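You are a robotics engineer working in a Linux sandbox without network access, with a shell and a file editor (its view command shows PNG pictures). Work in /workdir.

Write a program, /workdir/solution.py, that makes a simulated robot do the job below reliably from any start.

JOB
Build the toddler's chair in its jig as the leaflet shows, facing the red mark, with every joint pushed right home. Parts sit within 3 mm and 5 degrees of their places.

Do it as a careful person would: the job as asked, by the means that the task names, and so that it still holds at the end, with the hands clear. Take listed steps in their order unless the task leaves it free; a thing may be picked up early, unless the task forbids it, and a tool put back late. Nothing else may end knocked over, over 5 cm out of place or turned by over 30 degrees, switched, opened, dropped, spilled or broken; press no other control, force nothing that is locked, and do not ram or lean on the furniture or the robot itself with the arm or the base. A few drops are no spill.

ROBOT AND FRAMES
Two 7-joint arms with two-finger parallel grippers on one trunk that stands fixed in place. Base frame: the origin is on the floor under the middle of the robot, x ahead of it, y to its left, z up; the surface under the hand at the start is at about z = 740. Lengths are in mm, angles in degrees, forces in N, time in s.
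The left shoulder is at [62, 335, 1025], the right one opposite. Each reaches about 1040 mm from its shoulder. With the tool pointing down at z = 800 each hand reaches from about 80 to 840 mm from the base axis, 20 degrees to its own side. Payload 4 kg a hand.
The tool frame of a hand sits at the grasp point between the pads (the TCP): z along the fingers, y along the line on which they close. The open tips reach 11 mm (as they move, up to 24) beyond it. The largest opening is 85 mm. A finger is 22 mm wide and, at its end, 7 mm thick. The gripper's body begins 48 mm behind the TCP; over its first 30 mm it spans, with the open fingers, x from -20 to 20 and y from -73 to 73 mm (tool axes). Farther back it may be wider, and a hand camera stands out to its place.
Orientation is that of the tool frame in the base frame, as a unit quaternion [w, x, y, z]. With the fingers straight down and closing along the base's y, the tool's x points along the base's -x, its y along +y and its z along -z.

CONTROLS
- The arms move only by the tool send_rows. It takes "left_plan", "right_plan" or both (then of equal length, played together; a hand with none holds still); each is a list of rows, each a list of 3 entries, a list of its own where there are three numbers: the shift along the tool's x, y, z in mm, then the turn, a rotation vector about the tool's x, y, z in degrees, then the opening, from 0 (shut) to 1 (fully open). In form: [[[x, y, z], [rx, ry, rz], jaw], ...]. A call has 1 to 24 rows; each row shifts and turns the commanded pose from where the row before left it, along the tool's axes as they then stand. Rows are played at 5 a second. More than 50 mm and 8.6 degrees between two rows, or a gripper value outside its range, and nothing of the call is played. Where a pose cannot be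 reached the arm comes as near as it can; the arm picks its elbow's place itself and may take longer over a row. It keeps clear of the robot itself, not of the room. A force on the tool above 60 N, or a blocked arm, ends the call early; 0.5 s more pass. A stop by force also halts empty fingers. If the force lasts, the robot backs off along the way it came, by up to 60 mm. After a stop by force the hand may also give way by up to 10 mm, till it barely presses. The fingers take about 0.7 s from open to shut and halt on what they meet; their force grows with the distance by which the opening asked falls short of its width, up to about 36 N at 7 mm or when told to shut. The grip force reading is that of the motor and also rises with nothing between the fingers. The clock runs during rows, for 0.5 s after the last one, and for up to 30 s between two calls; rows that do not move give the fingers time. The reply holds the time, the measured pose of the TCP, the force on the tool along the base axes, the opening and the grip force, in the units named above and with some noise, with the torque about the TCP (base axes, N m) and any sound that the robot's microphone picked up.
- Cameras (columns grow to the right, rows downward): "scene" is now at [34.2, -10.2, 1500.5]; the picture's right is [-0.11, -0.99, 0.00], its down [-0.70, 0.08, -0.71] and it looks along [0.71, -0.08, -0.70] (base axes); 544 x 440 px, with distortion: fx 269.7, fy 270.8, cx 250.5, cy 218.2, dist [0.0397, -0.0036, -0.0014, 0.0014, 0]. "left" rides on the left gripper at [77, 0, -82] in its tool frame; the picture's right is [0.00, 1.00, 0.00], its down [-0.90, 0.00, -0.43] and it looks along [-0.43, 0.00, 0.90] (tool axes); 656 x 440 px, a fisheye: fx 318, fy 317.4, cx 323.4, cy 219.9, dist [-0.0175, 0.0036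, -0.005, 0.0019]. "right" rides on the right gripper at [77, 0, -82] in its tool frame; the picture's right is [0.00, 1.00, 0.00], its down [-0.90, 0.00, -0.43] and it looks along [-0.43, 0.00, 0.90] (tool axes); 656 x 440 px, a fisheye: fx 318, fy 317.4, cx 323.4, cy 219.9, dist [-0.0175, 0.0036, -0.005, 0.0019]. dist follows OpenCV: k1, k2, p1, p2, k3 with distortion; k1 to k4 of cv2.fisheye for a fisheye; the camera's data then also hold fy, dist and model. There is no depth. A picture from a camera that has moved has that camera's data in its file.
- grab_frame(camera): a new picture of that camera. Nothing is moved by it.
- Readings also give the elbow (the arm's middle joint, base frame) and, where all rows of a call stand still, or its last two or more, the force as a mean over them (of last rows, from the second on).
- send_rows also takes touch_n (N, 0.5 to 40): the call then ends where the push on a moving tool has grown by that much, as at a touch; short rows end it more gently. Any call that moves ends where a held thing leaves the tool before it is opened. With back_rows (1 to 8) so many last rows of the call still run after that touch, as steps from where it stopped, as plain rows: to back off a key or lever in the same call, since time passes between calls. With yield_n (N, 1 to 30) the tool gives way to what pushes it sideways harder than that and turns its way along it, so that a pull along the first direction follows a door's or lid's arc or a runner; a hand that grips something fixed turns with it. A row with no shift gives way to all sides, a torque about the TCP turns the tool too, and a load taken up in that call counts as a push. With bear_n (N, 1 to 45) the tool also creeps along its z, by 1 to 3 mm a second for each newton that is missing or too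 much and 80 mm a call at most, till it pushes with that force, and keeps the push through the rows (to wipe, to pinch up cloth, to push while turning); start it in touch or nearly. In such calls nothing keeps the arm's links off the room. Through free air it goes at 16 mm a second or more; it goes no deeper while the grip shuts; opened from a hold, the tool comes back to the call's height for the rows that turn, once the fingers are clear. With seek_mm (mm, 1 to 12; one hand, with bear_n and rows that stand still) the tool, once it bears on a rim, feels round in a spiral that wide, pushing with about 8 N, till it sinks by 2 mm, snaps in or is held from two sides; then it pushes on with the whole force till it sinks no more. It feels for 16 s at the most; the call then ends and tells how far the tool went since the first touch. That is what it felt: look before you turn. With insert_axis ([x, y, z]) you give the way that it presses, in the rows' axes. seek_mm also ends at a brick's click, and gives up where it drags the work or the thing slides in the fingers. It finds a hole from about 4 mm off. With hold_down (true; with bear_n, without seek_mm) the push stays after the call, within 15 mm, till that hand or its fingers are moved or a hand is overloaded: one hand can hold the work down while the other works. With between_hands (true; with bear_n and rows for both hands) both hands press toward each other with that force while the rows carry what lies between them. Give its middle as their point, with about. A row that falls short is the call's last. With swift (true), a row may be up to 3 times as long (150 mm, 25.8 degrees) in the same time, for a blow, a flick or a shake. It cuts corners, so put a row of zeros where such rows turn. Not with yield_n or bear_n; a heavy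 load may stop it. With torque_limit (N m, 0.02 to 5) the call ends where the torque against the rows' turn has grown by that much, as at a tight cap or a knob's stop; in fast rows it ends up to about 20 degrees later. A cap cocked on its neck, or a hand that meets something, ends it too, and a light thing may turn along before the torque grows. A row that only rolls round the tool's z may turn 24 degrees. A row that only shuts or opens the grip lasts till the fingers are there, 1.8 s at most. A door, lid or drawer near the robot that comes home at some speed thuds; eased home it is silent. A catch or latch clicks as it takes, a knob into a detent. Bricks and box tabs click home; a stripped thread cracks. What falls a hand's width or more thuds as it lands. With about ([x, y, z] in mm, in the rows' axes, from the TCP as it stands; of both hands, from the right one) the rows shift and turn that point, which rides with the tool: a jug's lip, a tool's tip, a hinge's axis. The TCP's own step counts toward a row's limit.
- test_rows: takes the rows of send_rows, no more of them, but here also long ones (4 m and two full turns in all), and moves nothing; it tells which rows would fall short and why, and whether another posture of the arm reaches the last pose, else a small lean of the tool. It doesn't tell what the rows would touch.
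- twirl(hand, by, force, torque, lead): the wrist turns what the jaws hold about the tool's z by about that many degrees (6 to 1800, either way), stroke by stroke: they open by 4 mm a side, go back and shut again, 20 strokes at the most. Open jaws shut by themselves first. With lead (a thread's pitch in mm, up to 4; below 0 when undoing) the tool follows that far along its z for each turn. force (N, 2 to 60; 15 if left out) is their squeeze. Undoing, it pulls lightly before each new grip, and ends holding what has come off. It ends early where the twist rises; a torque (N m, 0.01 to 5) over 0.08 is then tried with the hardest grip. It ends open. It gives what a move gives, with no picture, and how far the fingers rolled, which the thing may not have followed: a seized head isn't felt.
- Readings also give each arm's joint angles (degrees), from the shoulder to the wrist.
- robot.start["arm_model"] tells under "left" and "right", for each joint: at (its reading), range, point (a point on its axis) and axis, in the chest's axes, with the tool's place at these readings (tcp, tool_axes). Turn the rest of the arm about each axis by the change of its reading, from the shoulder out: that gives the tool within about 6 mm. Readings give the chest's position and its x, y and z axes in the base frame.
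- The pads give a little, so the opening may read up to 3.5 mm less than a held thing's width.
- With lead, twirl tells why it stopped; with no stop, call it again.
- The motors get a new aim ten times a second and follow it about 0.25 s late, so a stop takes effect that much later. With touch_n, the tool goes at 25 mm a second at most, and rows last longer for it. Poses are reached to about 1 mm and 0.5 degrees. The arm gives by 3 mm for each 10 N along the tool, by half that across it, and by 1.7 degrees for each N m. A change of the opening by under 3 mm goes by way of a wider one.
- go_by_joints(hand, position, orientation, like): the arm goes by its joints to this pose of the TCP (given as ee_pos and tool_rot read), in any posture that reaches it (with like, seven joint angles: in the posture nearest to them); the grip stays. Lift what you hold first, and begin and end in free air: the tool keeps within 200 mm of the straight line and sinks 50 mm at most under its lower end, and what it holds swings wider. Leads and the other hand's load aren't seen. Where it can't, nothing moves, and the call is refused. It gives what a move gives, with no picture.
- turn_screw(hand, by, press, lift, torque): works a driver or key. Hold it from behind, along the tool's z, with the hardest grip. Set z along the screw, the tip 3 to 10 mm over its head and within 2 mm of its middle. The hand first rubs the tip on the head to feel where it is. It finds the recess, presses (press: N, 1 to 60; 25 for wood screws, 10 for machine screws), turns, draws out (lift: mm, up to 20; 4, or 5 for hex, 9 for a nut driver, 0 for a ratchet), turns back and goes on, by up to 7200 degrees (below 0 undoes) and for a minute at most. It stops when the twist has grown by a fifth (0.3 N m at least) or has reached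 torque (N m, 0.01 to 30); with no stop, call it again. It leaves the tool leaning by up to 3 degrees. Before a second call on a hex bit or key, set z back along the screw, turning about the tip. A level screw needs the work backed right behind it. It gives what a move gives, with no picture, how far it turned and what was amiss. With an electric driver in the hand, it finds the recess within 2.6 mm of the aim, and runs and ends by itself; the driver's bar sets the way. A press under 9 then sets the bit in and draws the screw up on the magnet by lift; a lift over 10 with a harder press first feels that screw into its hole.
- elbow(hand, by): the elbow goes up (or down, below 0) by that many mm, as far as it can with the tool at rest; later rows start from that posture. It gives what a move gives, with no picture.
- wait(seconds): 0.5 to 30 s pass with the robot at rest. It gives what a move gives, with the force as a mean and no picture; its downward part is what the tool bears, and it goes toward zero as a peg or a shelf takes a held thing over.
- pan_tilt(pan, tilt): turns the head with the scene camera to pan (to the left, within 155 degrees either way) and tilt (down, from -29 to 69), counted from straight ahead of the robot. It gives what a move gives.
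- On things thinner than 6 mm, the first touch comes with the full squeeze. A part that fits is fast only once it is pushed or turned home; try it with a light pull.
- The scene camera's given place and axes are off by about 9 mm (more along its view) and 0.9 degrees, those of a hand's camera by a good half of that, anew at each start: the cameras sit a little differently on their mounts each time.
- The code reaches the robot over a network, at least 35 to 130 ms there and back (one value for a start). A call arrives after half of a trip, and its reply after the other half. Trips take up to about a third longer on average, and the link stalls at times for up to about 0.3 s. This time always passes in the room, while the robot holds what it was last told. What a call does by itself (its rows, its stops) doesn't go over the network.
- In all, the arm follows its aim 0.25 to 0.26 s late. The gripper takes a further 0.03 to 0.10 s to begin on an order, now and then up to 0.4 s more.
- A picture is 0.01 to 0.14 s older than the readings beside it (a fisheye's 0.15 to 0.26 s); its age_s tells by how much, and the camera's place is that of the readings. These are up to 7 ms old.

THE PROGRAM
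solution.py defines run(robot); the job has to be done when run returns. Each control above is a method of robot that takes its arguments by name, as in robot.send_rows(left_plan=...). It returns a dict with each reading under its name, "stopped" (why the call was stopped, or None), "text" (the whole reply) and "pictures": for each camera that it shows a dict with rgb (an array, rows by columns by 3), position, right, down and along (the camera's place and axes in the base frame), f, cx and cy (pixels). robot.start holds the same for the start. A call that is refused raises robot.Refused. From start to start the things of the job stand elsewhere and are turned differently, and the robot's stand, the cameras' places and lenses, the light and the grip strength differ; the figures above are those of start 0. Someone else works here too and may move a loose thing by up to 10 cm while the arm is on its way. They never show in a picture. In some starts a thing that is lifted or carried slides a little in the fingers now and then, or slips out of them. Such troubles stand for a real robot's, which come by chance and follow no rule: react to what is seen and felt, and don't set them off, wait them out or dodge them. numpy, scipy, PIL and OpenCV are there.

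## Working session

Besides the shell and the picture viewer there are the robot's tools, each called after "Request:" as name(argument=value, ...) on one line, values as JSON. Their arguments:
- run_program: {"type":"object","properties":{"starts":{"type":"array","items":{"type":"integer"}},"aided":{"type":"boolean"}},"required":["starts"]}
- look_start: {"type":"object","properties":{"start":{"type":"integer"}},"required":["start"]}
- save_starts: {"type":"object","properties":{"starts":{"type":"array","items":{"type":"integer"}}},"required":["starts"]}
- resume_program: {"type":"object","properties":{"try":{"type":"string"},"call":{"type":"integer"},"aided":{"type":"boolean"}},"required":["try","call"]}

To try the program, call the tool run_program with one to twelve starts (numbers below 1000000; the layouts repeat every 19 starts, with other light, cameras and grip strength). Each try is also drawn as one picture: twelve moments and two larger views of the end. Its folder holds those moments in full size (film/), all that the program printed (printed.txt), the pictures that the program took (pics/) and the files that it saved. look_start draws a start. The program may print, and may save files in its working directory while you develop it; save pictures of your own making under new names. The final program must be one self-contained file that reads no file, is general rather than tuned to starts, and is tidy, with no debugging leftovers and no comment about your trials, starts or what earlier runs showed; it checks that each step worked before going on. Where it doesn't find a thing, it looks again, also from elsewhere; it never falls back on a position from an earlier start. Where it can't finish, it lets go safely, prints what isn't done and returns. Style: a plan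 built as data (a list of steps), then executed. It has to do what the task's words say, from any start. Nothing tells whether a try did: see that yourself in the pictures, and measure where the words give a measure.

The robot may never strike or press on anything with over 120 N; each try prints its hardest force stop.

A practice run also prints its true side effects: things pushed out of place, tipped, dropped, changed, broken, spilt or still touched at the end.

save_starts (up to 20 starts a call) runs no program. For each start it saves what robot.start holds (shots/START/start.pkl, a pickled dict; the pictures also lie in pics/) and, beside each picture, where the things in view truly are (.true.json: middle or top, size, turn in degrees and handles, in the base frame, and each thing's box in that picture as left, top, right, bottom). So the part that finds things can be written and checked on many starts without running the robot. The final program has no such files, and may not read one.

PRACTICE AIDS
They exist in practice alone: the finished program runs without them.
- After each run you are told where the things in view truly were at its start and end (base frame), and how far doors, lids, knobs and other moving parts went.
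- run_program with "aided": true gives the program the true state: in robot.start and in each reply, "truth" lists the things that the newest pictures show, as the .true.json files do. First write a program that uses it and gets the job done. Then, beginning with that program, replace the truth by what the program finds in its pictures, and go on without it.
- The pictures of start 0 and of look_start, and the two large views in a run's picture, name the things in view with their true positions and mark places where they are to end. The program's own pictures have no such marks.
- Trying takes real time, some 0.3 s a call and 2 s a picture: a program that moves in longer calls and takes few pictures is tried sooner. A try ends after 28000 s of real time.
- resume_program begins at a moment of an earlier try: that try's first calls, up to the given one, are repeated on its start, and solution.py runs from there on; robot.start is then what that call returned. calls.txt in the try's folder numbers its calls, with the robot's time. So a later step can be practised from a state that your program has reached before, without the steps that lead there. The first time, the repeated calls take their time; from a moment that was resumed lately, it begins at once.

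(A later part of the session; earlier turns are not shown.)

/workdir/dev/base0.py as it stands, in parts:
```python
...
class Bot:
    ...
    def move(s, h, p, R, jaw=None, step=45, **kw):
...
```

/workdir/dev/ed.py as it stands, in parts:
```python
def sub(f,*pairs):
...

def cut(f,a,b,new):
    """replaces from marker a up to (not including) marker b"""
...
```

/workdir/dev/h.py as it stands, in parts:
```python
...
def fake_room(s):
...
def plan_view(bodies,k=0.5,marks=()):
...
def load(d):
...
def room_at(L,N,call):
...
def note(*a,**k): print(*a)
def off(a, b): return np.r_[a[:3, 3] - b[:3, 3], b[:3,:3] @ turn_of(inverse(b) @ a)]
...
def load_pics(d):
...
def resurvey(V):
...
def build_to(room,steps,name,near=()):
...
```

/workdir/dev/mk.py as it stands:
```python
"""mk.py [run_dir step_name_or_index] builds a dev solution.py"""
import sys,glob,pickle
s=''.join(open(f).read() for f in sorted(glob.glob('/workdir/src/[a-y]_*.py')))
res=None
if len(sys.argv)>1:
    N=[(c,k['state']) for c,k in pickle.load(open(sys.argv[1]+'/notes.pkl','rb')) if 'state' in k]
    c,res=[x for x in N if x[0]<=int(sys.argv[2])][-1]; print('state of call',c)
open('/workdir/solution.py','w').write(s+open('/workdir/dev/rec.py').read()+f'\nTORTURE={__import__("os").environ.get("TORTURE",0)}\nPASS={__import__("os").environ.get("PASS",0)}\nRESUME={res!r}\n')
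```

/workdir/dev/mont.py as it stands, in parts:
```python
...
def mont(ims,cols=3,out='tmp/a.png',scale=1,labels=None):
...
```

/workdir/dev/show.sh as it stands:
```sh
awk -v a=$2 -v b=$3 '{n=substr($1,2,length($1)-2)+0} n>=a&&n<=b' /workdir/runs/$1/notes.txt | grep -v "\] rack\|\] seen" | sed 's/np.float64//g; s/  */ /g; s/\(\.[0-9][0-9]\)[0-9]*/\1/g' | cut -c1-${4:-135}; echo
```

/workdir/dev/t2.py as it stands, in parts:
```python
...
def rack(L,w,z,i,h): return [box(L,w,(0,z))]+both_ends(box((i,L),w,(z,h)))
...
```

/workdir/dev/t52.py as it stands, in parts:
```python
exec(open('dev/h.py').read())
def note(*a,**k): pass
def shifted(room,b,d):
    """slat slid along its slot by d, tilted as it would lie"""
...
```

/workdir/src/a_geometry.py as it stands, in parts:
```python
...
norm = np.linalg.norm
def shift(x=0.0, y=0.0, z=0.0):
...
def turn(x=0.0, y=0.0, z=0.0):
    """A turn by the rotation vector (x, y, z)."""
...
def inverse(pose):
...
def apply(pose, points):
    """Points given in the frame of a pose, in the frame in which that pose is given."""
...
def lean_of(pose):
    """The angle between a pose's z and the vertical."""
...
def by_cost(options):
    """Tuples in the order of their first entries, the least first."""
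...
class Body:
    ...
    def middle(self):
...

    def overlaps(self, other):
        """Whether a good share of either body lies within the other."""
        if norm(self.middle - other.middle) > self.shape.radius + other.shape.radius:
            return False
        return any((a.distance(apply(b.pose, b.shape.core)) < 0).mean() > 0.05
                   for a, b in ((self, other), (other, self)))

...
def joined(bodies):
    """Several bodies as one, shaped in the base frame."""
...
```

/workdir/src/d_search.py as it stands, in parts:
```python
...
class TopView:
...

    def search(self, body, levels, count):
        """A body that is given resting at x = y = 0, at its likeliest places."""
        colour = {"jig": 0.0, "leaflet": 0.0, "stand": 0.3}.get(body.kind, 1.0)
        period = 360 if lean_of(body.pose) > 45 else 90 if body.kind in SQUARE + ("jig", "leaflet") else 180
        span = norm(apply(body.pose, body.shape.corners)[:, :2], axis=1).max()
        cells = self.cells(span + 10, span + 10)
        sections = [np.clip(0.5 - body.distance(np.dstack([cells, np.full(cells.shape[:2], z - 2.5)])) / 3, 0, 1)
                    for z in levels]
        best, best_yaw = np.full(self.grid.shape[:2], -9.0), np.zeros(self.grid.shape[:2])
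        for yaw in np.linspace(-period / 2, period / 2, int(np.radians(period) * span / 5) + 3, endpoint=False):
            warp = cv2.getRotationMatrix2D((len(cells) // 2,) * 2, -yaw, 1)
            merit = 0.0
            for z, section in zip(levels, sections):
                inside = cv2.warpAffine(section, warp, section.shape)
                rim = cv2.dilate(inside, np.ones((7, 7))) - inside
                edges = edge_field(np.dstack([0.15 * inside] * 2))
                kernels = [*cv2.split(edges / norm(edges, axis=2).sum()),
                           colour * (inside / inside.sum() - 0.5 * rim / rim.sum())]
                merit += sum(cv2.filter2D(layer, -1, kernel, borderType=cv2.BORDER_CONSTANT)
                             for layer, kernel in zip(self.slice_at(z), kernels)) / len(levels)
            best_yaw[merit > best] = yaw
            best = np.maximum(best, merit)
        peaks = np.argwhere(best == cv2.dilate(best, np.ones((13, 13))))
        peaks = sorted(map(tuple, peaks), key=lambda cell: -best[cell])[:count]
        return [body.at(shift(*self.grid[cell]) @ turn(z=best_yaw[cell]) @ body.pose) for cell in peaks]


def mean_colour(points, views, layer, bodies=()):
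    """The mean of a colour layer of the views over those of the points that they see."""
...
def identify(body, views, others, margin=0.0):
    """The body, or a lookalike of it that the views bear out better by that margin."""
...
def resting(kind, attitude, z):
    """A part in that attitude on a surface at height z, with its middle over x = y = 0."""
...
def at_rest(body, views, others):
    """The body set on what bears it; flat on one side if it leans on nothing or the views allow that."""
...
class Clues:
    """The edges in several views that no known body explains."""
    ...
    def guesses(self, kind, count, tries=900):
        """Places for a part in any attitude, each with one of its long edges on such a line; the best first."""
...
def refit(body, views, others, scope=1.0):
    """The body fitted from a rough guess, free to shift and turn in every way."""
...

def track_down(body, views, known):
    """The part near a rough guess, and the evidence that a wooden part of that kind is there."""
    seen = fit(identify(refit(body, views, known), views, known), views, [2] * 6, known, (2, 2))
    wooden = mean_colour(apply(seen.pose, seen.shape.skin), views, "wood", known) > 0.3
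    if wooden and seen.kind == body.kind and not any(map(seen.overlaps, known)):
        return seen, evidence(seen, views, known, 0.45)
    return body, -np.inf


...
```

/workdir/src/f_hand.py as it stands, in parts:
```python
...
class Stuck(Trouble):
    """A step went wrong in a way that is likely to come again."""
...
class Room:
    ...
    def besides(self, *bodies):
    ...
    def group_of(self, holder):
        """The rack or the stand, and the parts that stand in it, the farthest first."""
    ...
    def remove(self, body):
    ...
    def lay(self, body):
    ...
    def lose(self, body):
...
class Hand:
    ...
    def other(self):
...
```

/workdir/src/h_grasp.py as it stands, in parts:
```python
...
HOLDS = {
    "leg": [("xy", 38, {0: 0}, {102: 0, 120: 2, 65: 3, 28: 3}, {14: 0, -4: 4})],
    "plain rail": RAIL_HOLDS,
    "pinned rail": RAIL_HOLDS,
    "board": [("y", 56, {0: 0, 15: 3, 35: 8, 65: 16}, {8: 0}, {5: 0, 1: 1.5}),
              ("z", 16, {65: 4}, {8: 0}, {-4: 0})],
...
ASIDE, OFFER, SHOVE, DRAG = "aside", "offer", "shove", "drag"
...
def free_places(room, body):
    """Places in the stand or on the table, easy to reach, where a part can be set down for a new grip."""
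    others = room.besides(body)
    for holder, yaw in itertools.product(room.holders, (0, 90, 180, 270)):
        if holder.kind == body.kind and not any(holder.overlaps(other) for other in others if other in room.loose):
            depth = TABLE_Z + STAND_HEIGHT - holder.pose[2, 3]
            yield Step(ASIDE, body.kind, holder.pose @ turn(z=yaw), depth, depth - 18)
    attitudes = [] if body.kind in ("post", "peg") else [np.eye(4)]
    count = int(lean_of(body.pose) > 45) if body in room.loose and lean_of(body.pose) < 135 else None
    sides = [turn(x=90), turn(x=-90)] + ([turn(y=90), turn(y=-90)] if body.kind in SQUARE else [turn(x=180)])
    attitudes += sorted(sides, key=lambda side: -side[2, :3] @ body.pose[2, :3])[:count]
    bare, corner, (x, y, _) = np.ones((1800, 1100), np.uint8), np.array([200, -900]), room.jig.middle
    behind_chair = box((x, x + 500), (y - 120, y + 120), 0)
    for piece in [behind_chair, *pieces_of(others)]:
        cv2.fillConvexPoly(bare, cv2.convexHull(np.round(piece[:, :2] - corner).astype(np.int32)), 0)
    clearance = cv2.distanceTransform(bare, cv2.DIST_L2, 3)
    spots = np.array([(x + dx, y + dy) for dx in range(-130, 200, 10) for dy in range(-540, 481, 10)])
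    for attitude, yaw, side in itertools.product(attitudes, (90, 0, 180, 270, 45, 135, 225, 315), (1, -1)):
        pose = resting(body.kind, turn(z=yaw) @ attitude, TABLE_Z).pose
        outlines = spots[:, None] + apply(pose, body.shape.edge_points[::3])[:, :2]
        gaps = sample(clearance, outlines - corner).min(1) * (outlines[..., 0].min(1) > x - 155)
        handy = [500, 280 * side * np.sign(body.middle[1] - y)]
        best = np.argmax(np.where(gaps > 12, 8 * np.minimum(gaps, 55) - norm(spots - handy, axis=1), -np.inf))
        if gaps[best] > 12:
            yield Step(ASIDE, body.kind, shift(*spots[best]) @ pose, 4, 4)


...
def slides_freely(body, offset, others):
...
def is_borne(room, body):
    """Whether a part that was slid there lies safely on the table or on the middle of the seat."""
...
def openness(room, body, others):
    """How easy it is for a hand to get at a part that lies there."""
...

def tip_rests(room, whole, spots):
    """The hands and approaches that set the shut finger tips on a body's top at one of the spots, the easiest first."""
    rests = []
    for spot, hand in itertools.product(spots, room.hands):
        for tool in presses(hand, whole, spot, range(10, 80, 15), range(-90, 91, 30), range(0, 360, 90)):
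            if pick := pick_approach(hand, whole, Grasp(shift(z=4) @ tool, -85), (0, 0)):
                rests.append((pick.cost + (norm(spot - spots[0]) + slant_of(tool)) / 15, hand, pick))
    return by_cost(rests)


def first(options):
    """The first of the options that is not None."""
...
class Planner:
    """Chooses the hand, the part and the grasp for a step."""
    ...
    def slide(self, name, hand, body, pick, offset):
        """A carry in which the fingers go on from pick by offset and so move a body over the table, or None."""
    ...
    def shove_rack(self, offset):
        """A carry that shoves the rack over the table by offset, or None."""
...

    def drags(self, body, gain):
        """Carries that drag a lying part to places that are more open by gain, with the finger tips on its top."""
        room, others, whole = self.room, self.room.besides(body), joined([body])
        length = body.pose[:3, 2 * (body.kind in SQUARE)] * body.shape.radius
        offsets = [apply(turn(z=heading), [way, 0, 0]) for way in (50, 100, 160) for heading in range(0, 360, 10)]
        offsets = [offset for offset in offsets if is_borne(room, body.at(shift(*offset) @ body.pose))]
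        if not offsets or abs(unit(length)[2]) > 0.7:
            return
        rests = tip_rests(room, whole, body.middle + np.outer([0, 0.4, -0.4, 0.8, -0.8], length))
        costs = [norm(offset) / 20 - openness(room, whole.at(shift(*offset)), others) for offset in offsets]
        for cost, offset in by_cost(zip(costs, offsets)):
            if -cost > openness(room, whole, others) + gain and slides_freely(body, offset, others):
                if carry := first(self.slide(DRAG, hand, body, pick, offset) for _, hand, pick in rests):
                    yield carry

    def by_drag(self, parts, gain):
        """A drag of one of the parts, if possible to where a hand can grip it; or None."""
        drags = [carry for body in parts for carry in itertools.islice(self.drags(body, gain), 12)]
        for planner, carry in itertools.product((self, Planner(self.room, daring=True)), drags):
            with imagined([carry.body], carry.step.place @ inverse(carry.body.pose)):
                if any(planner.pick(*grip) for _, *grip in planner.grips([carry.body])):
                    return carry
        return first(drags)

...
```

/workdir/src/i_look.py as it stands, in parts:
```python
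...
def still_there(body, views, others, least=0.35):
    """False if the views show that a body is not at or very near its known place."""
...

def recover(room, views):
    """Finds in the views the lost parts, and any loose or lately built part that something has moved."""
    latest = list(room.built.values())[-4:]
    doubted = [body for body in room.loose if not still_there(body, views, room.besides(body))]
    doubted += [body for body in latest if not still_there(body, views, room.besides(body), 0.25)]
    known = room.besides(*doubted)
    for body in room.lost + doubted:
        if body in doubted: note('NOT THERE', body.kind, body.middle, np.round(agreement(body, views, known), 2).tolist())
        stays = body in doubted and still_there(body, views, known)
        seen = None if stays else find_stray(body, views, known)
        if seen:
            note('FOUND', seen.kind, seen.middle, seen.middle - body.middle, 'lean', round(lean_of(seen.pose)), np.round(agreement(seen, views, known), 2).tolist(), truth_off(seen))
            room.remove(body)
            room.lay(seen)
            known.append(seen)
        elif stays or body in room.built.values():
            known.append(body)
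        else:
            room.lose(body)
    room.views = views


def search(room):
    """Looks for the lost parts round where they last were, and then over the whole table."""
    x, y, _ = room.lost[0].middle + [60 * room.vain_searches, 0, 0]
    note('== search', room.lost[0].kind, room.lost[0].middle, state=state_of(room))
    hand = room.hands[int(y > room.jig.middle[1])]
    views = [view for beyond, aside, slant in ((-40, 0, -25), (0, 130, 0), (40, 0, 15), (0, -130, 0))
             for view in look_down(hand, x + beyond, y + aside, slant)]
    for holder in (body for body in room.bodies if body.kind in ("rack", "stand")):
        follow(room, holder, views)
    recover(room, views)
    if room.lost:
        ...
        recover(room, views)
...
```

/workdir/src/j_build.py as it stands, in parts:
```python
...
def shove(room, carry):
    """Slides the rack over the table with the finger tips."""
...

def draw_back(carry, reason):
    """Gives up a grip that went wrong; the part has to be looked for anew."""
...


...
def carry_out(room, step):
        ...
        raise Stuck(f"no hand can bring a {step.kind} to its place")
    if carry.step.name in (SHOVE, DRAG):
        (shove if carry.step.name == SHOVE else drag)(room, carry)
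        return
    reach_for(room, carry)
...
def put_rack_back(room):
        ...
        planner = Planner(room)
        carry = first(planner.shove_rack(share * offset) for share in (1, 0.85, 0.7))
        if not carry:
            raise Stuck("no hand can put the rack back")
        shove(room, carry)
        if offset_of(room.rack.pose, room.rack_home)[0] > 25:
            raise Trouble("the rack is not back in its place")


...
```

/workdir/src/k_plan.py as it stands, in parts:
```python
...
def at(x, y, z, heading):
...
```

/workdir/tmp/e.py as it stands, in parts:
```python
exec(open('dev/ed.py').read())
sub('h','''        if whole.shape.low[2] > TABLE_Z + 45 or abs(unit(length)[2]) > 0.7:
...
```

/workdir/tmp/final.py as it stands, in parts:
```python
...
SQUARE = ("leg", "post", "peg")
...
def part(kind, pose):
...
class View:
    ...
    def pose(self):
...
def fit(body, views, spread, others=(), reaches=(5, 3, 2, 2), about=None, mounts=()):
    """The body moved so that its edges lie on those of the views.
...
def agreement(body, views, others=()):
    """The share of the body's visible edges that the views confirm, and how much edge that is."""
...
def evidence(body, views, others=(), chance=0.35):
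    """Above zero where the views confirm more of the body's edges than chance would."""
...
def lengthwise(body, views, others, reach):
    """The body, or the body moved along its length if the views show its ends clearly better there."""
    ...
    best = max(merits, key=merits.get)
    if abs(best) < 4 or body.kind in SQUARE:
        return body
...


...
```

```bash
cd /workdir; export OMP_NUM_THREADS=1; python - <<'E'
exec(open('dev/ed.py').read())
cut('h','    def drags(self, body, gain):','    def by_drag(','''    def drags(self, body, gain):
        """Carries that drag a lying part to a better place, with the finger tips on its top."""
        offsets, length = drag_offsets(self.room, body, gain), body.pose[:3, 2 * (body.kind in SQUARE)]
        spots = body.middle + np.outer([0, 0.4, -0.4, 0.8, -0.8], body.shape.radius * length)
        rests = tip_rests(self.room, joined([body]), spots) if offsets and abs(length[2]) < 0.7 else []
        for offset in offsets:
            if rests and slides_freely(body, offset, self.room.besides(body)):
                if carry := first(self.slide(DRAG, hand, body, pick, offset) for _, hand, pick in rests):
                    yield carry

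''')
sub('h','''def tip_rests(room''','''def drag_offsets(room, body, gain):
    """The ways to places that are more open by gain, the best first; a slat in the rack only goes back into it."""
    if room.rack and body in room.group_of(room.rack):
        sticks_out = apply(inverse(room.rack.pose), body.middle)[0]
        return [(20 * np.sign(sticks_out) - sticks_out) * room.rack.pose[:3, 0]] if abs(sticks_out) > 35 else []
    others, options = room.besides(body), []
    for way, heading in itertools.product((50, 100, 160), range(0, 360, 10)):
        offset = apply(turn(z=heading), [way, 0, 0])
        there = body.at(shift(*offset) @ body.pose)
        if is_borne(room, there):
            options.append((way / 20 - openness(room, there, others), offset))
    least = openness(room, body, others) + gain
    return [offset for cost, offset in by_cost(options) if -cost > least]


def tip_rests(room''')
sub('j','''        carry = first(planner.shove_rack(share * offset) for share in (1, 0.85, 0.7))
        if not carry:
            raise Stuck("no hand can put the rack back")
        shove(room, carry)
''','''        moves = itertools.product((planner.shove_rack, planner.drag_rack), (1, 0.85, 0.7))
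        carry = first(move(share * offset) for move, share in moves)
        if not carry:
            raise Stuck("no hand can put the rack back")
        SLIDES[carry.step.name](room, carry)
''','''    if carry.step.name in (SHOVE, DRAG):
        (shove if carry.step.name == SHOVE else drag)(room, carry)
''','''    if carry.step.name in SLIDES:
        SLIDES[carry.step.name](room, carry)
''','''def draw_back(carry, reason):''','''SLIDES = {SHOVE: shove, DRAG: drag}


def draw_back(carry, reason):''')
E
(timeout 560 python dev/t52.py 41 77 22 > tmp/o1.txt &  timeout 560 python dev/t52.py 90 96 115 147 > tmp/o2.txt; wait); cat tmp/o1.txt tmp/o2.txt
```

```text
41 3 [630.   5.] [ 865. -221.] 1 83 STUCK lowest slat 46 s
77 1 [579.   5.] [ 812. -291.] 0 66 r13 shove60 r5 STUCK highest slat 29 s
22 3 [630.   5.] [ 865. -221.] 2 -40 STUCK lowest slat 28 s
90 14 [630.   5.] [ 829. -272.] 1 -76 r70 STUCK middle slat 22 s
96 1 [579.   5.] [ 812. -291.] 0 62 r13 shove60 r5 STUCK highest slat 27 s
115 1 [579.   5.] [ 812. -291.] 1 70 r13 STUCK middle slat 21 s
147 14 [630.   5.] [ 829. -272.] 0 84 r70 shove100 r32 r0 ASIDE l0 back 39 s
```

```bash
cd /workdir; export OMP_NUM_THREADS=1; cat > dev/t53.py <<'E'
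__name__='x'
exec(open('dev/t52.py').read())
I=[]
for s,i,d,gone in ((3,2,-40,0),(3,1,83,0),(1,0,66,2),(14,1,-76,1),(1,1,70,1)):
    room,steps=fake_room(s); rack=room.rack=[b for b in room.bodies if b.kind=='rack'][0]; build_to(room,steps,'lowest slat'); B_=room.group_of(rack)[1+i]; shifted(room,B_,d)
    S=[x for x in steps if x.kind=='slat']
    for st in S[:gone]:
        b=min([b for b in room.loose if b.kind=='slat'],key=lambda b:b.middle[0]); b.pose=st.place; room.loose.remove(b)
    st=S[gone]; P=Planner(room); body=B_
    offsets, length = drag_offsets(room, body, 10), body.pose[:3, 0]
    rests = tip_rests(room, joined([body]), body.middle + np.outer([0, 0.4, -0.4, 0.8, -0.8], body.shape.radius * length))
    print(s,offsets,len(rests),[slides_freely(body,o,room.besides(body)) for o in offsets],[sum(bool(P.slide(DRAG,h,body,p,o)) for _,h,p in rests) for o in offsets])
    I.append(plan_view(room.bodies,0.6)[80:400,250:760])
mont(I,3)
E
time python dev/t53.py
```

```text
3 [array([  3.77, -20.59,   0.  ])] 158 [False] [143]
3 [array([-11.49,  62.73,  -0.  ])] 150 [False] [89]
1 [array([-2.43, 46.83, -0.  ])] 174 [False] [132]
14 [array([ 4.64, 56.82,  0.  ])] 225 [False] [164]
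1 [array([-2.63, 50.66, -0.  ])] 253 [False] [193]
real	0m8.258s
user	0m8.134s
sys	0m0.120s
```

View /workdir/tmp/a.png

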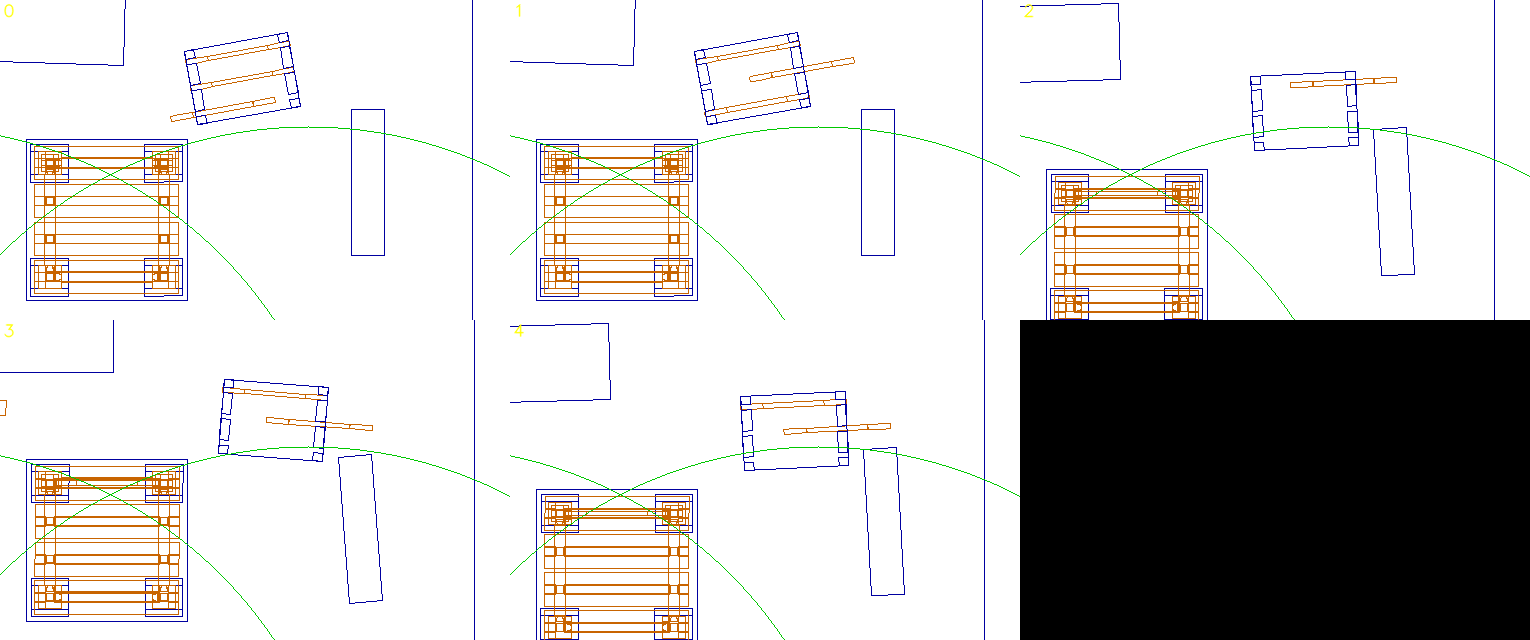

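```bash
cd /workdir; export OMP_NUM_THREADS=1; python - <<'E'
exec(open('dev/ed.py').read())
sub('h','''        for offset in offsets:
            if rests and slides_freely(body, offset, self.room.besides(body)):
                if carry := first(self.slide(DRAG, hand, body, pick, offset) for _, hand, pick in rests):
                    yield carry
''','''        for offset in offsets:
            if carry := first(self.slide(DRAG, hand, body, pick, offset) for _, hand, pick in rests):
                yield carry
''','''    return [offset for cost, offset in by_cost(options) if -cost > least]''','''    return [offset for cost, offset in by_cost(options) if -cost > least and slides_freely(body, offset, others)]''')
E
(timeout 560 python dev/t52.py 41 77 22 > tmp/o1.txt &  timeout 560 python dev/t52.py 90 96 115  > tmp/o2.txt; wait); cat tmp/o1.txt tmp/o2.txt
```

```text
41 3 [630.   5.] [ 865. -221.] 1 83 DRAG shove120 r70 shove80 r32 r20 ASIDE l0 back 278 s
77 1 [579.   5.] [ 812. -291.] 0 66 r13 shove60 r5 DRAG shove60 r0 l0~ back 30 s
22 3 [630.   5.] [ 865. -221.] 2 -40 DRAG shove100 r70 shove120 r32 r0 ASIDE l0 back 104 s
90 14 [630.   5.] [ 829. -272.] 1 -76 r70 DRAG shove120 r32 r0 ASIDE l0 back 53 s
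96 1 [579.   5.] [ 812. -291.] 0 62 r13 shove60 r5 DRAG shove60 r0 l0~ back 30 s
115 1 [579.   5.] [ 812. -291.] 1 70 r13 DRAG shove120 r5 r0 l0~ back 28 s
```

```bash
cd /workdir; export OMP_NUM_THREADS=1; cat > dev/t54.py <<'E'
"""agreement of full and empty holder places in recorded search views"""
exec(open('dev/h.py').read())
R=collections.defaultdict(list)
for d in sorted(glob.glob('runs/03[13]_*'))[int(sys.argv[1])::2]:
    L,V,N=load(d); lines=open(d+'/notes.txt').read().split('\n')
    for ln in lines:
        if '== search' not in ln: continue
        c=int(ln[1:ln.index(']')]); room,steps=room_at(L,N,c); views=[V[k] for k in V if k>c][:4]
        homes=room.holders+[part('slat',room.rack.pose@shift(0,y,8)) for y in (-44,0,44)]
        for h in homes:
            own=[b for b in room.loose if b.kind==h.kind and norm(b.middle-h.middle)<6]
            K=room.besides(*own); s=fit(h,views,[1.5,1.5,0,0,0,2],K); a,m=agreement(s,views,K)
            if m>60: R[h.kind,bool(own)].append((round(a,2),round(mean_colour(apply(s.pose, s.shape.skin), views, "wood", K),2)))
for k in sorted(R): A=np.array(R[k]); print(k,len(A),np.percentile(A[:,0],[0,5,25,50,75,95,100]),np.percentile(A[:,1],[0,5,50,95,100]))
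E
(timeout 560 python dev/t54.py 0 > tmp/o1.txt &  timeout 560 python dev/t54.py 1  > tmp/o2.txt; wait); cat tmp/o1.txt tmp/o2.txt
```

```text
('peg', False) 13 [0.13 0.15 0.21 0.28 0.31 0.34 0.34] [0.26 0.27 0.41 0.66 0.71]
('peg', True) 45 [0.59 0.63 0.67 0.71 0.73 0.77 0.8 ] [0.68 0.75 0.85 0.95 0.95]
('post', False) 14 [0.05 0.06 0.08 0.1  0.11 0.12 0.13] [0.06 0.06 0.12 0.22 0.25]
('post', True) 73 [0.55 0.56 0.64 0.69 0.73 0.76 0.78] [0.92 0.94 0.97 0.99 0.99]
('slat', False) 15 [0.12 0.13 0.16 0.22 0.23 0.39 0.68] [0.17 0.25 0.5  0.84 0.97]
('slat', True) 126 [0.23 0.52 0.64 0.7  0.74 0.78 0.83] [0.6  0.95 0.98 0.99 1.  ]
('peg', False) 19 [0.06 0.11 0.15 0.21 0.24 0.27 0.32] [0.01 0.02 0.28 0.61 0.87]
('peg', True) 17 [0.62 0.63 0.64 0.67 0.74 0.81 0.82] [0.76 0.78 0.86 0.94 0.95]
('post', False) 21 [0.05 0.06 0.07 0.08 0.08 0.1  0.11] [0.01 0.02 0.12 0.23 0.27]
('post', True) 26 [0.6  0.61 0.65 0.68 0.72 0.78 0.84] [0.91 0.93 0.97 1.   1.  ]
('slat', False) 10 [0.1  0.11 0.16 0.17 0.2  0.29 0.29] [0.19 0.2  0.49 0.73 0.73]
('slat', True) 64 [0.17 0.38 0.6  0.68 0.73 0.79 0.81] [0.64 0.85 0.98 1.   1.  ]
```

```bash
cd /workdir; grep -A1 -h LENGTHWISE runs/*/notes.txt | sed 's/  */ /g; s/\(\.[0-9][0-9]\)[0-9]*/\1/g' | grep -v '^--' | cut -c1-150
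```

```text
[172] LENGTHWISE top rail 5.25 30.00 14.31
[172] held 23.7 [ 0.1 -1.3 -1.3 3.9 -0. -0.1] [0.38, 0.57, 0.74, 0.74] 
[256] LENGTHWISE board -87.0 30.45 7.44
[256] held 56.1 [-0.6 86.4 -0. 0.5 0.1 0.5] [0.46, 0.46, 0.47, 0.47] true [-0.1 1. -0.3] tilt 0
[260] LENGTHWISE board -87.75 51.37 2.74
[260] held 56.1 [-0.5 87.5 -0.6 0. -0. 0.5] [0.4, 0.39, 0.39, 0.4, 0.45] true [-0.1 0.1 0.1] tilt 1
[558] LENGTHWISE slat 83.25 16.87 12.41
[558] placed [ 0.5 83.1 -0.2 -0.3 -0.4 -0. ] [0.73, 0.74] 
[711] LENGTHWISE slat 82.5 16.77 12.49
[711] placed [-0.3 82.2 -0.3 -0.6 -0.7 0.4] [0.67, 0.73] 
[537] LENGTHWISE slat 70.5 22.23 20.06
[537] held 7.9 [ 17.6 -19.2 -66.1 -1.1 0.3 -0.2] [0.72, 0.73, 0.75, 0.75, 0.74] 
[549] LENGTHWISE slat -40.5 20.33 12.00
[549] held 7.9 [ 20.4 -10.6 -69.9 -2.3 -0.2 -0.5] [0.44, 0.63, 0.5, 0.54, 0.56] 
[618] LENGTHWISE slat 72.0 23.09 18.91
[618] held 8.2 [ 17.8 -19.4 -67.2 -0.9 0.4 0.1] [0.67, 0.69, 0.72, 0.71, 0.73] 
[630] LENGTHWISE slat -41.25 20.70 12.88
[630] held 8.2 [ 22.3 -11.1 -70.8 -2. -0.4 -0.8] [0.46, 0.63, 0.51, 0.56, 0.58] 
```

```bash
cd /workdir; export OMP_NUM_THREADS=1; python - <<'E'
exec(open('dev/ed.py').read())
sub('c','    if abs(best) < 4 or body.kind in SQUARE:','    if abs(best) < 4 or merits[best] < 15 or body.kind in SQUARE:')
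sub('a','''    def overlaps(self, other):
        """Whether a good share of either body lies within the other."""''','''    def overlaps(self, other, share=0.05):
        """Whether more than that share of either body lies within the other."""''','.mean() > 0.05\n','.mean() > share\n')
cut('d','def track_down(',None,'''def track_down(body, views, known, leniency):
    """The part near a rough guess, and the evidence that a wooden part of that kind is there."""
    seen = fit(identify(refit(body, views, known), views, known), views, [2] * 6, known, (2, 2))
    wooden = mean_colour(apply(seen.pose, seen.shape.skin), views, "wood", known) > 0.3
    if wooden and seen.kind == body.kind and not any(seen.overlaps(other, 0.05 + leniency / 10) for other in known):
        return seen, evidence(seen, views, known, 0.45 - 0.03 * leniency)
    return body, -np.inf


def find_stray(lost, views, known, leniency=0):
    """A part that may stand, lie or lean anywhere; None if the views do not show it.

    With more leniency, fainter edges will do, and the part may have pushed a known one out of its way.
    """
    track = functools.partial(track_down, views=views, known=known, leniency=leniency)
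    options = [track(lost)]
    if options[0][1] < 30 or agreement(options[0][0], views, known)[0] < 0.63:
        options += map(track, Clues(views, known).guesses(lost.kind, 8 + len(views)))
        options.sort(key=lambda option: -option[1])
        options += [track(body) for body, _ in options[:3]]
    found, merit = max(options, key=lambda option: option[1])
    if merit < 25 or agreement(found, views, known)[0] < 0.56 - 0.03 * leniency:
        return None
    return at_rest(lengthwise(found, views, known, 100), views, known)


def find_in_stand(lost, holders, views, known):
    """A post or a peg that the views show in one of the stand's free holes, or None."""
    for holder in holders:
        if holder.kind == lost.kind and not any(holder.overlaps(other) for other in known if other.kind != "stand"):
            seen = fit(identify(holder, views, known), views, [1.5, 1.5, 0, 0, 0, 2], known)
            if evidence(seen, views, known, 0.45) > 5:
                return seen
    return None


''')
cut('i','def recover(','def search(','''def recover(room, views):
    """Finds in the views the lost parts, and any loose or lately built part that something has moved."""
    latest = list(room.built.values())[-4:]
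    doubted = [body for body in room.loose if not still_there(body, views, room.besides(body))]
    doubted += [body for body in latest if not still_there(body, views, room.besides(body), 0.25)]
    known, jostled = room.besides(*doubted), []
    for body in itertools.chain(room.lost + doubted, jostled):
        if body not in room.lost: note('NOT THERE', body.kind, body.middle, np.round(agreement(body, views, known), 2).tolist())
        if body in doubted and still_there(body, views, known):
            known.append(body)
        elif seen := (find_in_stand(body, room.holders, views, known)
                      or find_stray(body, views, known, room.vain_searches * (body in room.lost))):
            note('FOUND', seen.kind, seen.middle, seen.middle - body.middle, 'lean', round(lean_of(seen.pose)), np.round(agreement(seen, views, known), 2).tolist(), truth_off(seen))
            jostled += [other for other in known if other in room.loose and other.overlaps(seen)]
            known = [other for other in known if other not in jostled] + [seen]
            room.remove(body)
            room.lay(seen)
        elif body in room.built.values():
            known.append(body)
        else:
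            room.lose(body)
    room.views = views


''')
E
cat > dev/t48.py <<'E'
exec(open('dev/h.py').read())
def truth_off(b): return ''
V=load_pics('runs/035_start61'); room,steps=resurvey(V); st=build_to(room,steps,'front left leg',[(472,-213),(454,-491)])
b=min([b for b in room.loose if b.kind=='leg'],key=lambda b:norm(b.middle[:2]-(442,-323))); b.pose=st.place; room.lose(b)
o=min([o for o in room.loose if o.kind=='plain rail'],key=lambda o:o.middle[0]); o.pose=shift(float(sys.argv[1]))@o.pose
for n,(a,z) in enumerate(((138,148),(138,187),(190,200),(190,238))):
    room.vain_searches=n//2; recover(room,[V[c] for c in V if a<=c<=z]); print(n,[x.kind for x in room.lost])
    if not room.lost: break
p=[b for b in room.loose if b.kind=='peg'][0]; room.holders=[p.at(p.pose)]; room.lose(p); recover(room,[V[c] for c in V if 190<=c<=238]); print(room.lost)
E
(timeout 560 python dev/t48.py 0 > tmp/o1.txt 2>&1 &  timeout 560 python dev/t48.py -2  > tmp/o2.txt 2>&1; wait); cat tmp/o1.txt; echo; cat tmp/o2.txt
```

```text
FOUND leg [ 374.78 -168.57  759.  ] [ -59.61 -268.33  -63.12] lean 90 [0.7, 469.42] 
NOT THERE plain rail [ 377.55 -263.14  757.  ] [0.27, 258.53]
0 []
FOUND peg [ 539.88 -450.86  793.  ] [-0.93  0.14 -0.  ] lean 0 [0.69, 221.48] 
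NOT THERE plain rail [ 377.55 -263.14  757.  ] [0.24, 755.08]
[Body(kind='plain rail', shape=<__main__.Shape object at 0x7fb36352e210>, pose=array([[   0.16,   -0.99,    0.  ,  377.55],
       [   0.99,    0.16,    0.  , -263.14],
       [  -0.  ,    0.  ,    1.  ,  740.  ],
       [   0.  ,    0.  ,    0.  ,    1.  ]]))]

0 ['leg']
1 ['leg']
FOUND leg [ 374.55 -168.73  759.  ] [ -59.84 -268.48  -63.12] lean 90 [0.65, 325.5] 
NOT THERE plain rail [ 375.55 -263.14  757.  ] [0.37, 190.87]
2 []
FOUND peg [ 539.88 -450.86  793.  ] [-0.93  0.14 -0.  ] lean 0 [0.69, 221.48] 
[]
```

```bash
cd /workdir; export OMP_NUM_THREADS=1; python - <<'E'
exec(open('dev/ed.py').read())
sub('i','''        if body in doubted and still_there(body, views, known):
''','''        if body in doubted and still_there(body, views, known) and not clashes(body, known):
''','''            jostled += [other for other in known if other in room.loose and other.overlaps(seen)]
''','''            jostled += [other for other in clashes(seen, known) if other not in jostled]
''')
sub('d','''not any(holder.overlaps(other) for other in known if other.kind != "stand"):''','''not clashes(holder, known):''',
'''def find_in_stand(''','''def clashes(body, known):
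    """The known parts that cannot be where they are thought to be if the body is at its place."""
    return [other for other in known if other.kind in HOLDS and other.overlaps(body)]


def find_in_stand(''')
sub('h','''not any(holder.overlaps(other) for other in others if other in room.loose):''','''not clashes(holder, others):''')
E
cat > dev/t48b.py <<'E'
exec(open('dev/h.py').read())
def truth_off(b): return ''
V=load_pics('runs/035_start61'); room,steps=resurvey(V); st=build_to(room,steps,'front left leg',[(472,-213),(454,-491)])
b=min([b for b in room.loose if b.kind=='leg'],key=lambda b:norm(b.middle[:2]-(442,-323))); room.remove(b)
o=min([o for o in room.loose if o.kind=='plain rail'],key=lambda o:o.middle[0]); K=room.besides(o)
views=[V[c] for c in V if 138<=c<=187]
T=resting('leg',turn(z=-15)@turn(y=90),740); T.pose=shift(375,-169)@T.pose
K.append(fit(identify(refit(T,views,K),views,K),views,[2]*6,K,(2,2)))
for a,z in ((138,148),(138,187),(190,200),(190,238)):
    views=[V[c] for c in V if a<=c<=z]; t=fit(o.at(o.pose@shift(-16)),views,[2,2,0,0,0,1],K)
    f,m=track_down(o,views,K,0); r=refit(o,views,K); s=find_stray(o,views,K)
    print(off(t.pose,o.pose),np.round(agreement(t,views,K),2),'| refit',off(r.pose,t.pose),m,'| stray',s and off(s.pose,t.pose), identify(t,views,K).kind)
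E
python dev/t48b.py
```

```text
[ -4.81 -16.47   0.    -0.     0.     0.32] [  0.72 308.81] | refit [-0.12  0.52  0.31  0.1   0.59  0.03] 82.2369129812735 | stray [-0.05 -0.2   0.    0.   -0.    0.01] plain rail
[ -4.86 -17.02   0.    -0.     0.     0.26] [  0.65 887.33] | refit [0.45 4.83 0.89 0.2  1.13 0.1 ] 157.75151244573493 | stray [-0.02 -0.02  0.    0.   -0.    0.01] plain rail
[ -4.7  -16.84   0.     0.     0.     0.48] [  0.51 228.25] | refit [ 1.21  2.26  2.89  1.62  0.33 -0.28] 9.666993821954101 | stray None plain rail
[ -4.7  -17.37   0.     0.     0.     0.47] [  0.53 881.26] | refit [ 1.1   6.11  1.42 -1.22  0.84  0.41] 20.879612659179134 | stray None plain rail
```

```bash
cd /workdir; export OMP_NUM_THREADS=1; (timeout 560 python dev/t48.py 0 > tmp/o1.txt 2>&1 &  timeout 560 python dev/t48.py -2  > tmp/o2.txt 2>&1; wait); cut -c1-150 tmp/o1.txt | head -7; echo; cut -c1-150 tmp/o2.txt | head -9; python dev/final.py tmp/f.py; python dev/mk.py
```

```text
FOUND leg [ 374.78 -168.57  759.  ] [ -59.61 -268.33  -63.12] lean 90 [0.7, 469.42] 
NOT THERE plain rail [ 377.55 -263.14  757.  ] [0.27, 258.53]
FOUND plain rail [ 372.7  -279.81  757.  ] [ -4.85 -16.67   0.  ] lean 0 [0.72, 310.41] 
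0 []
FOUND peg [ 539.88 -450.86  793.  ] [-0.93  0.14 -0.  ] lean 0 [0.69, 221.48] 
[]

0 ['leg']
1 ['leg']
FOUND leg [ 374.55 -168.73  759.  ] [ -59.84 -268.48  -63.12] lean 90 [0.65, 325.5] 
NOT THERE plain rail [ 375.55 -263.14  757.  ] [0.37, 190.87]
2 ['plain rail']
3 ['plain rail']
FOUND peg [ 539.88 -450.86  793.  ] [-0.93  0.14 -0.  ] lean 0 [0.69, 221.48] 
[Body(kind='plain rail', shape=<__main__.Shape object at 0x7f87f86ae210>, pose=array([[   0.16,   -0.99,    0.  ,  375.55],
       [   0.99,    0.16,    0.  , -263.14],
unused globals set()
shadow _sample_edges i
shadow fit i
shadow adopt i
shadow lines i
shadow arm_at i
shadow __init__ name
shadow remove name
shadow __init__ name
shadow line i
shadow detours i
shadow slide name
shadow measure_load i
shadow genexpr name
2624 lines 126398 bytes
```

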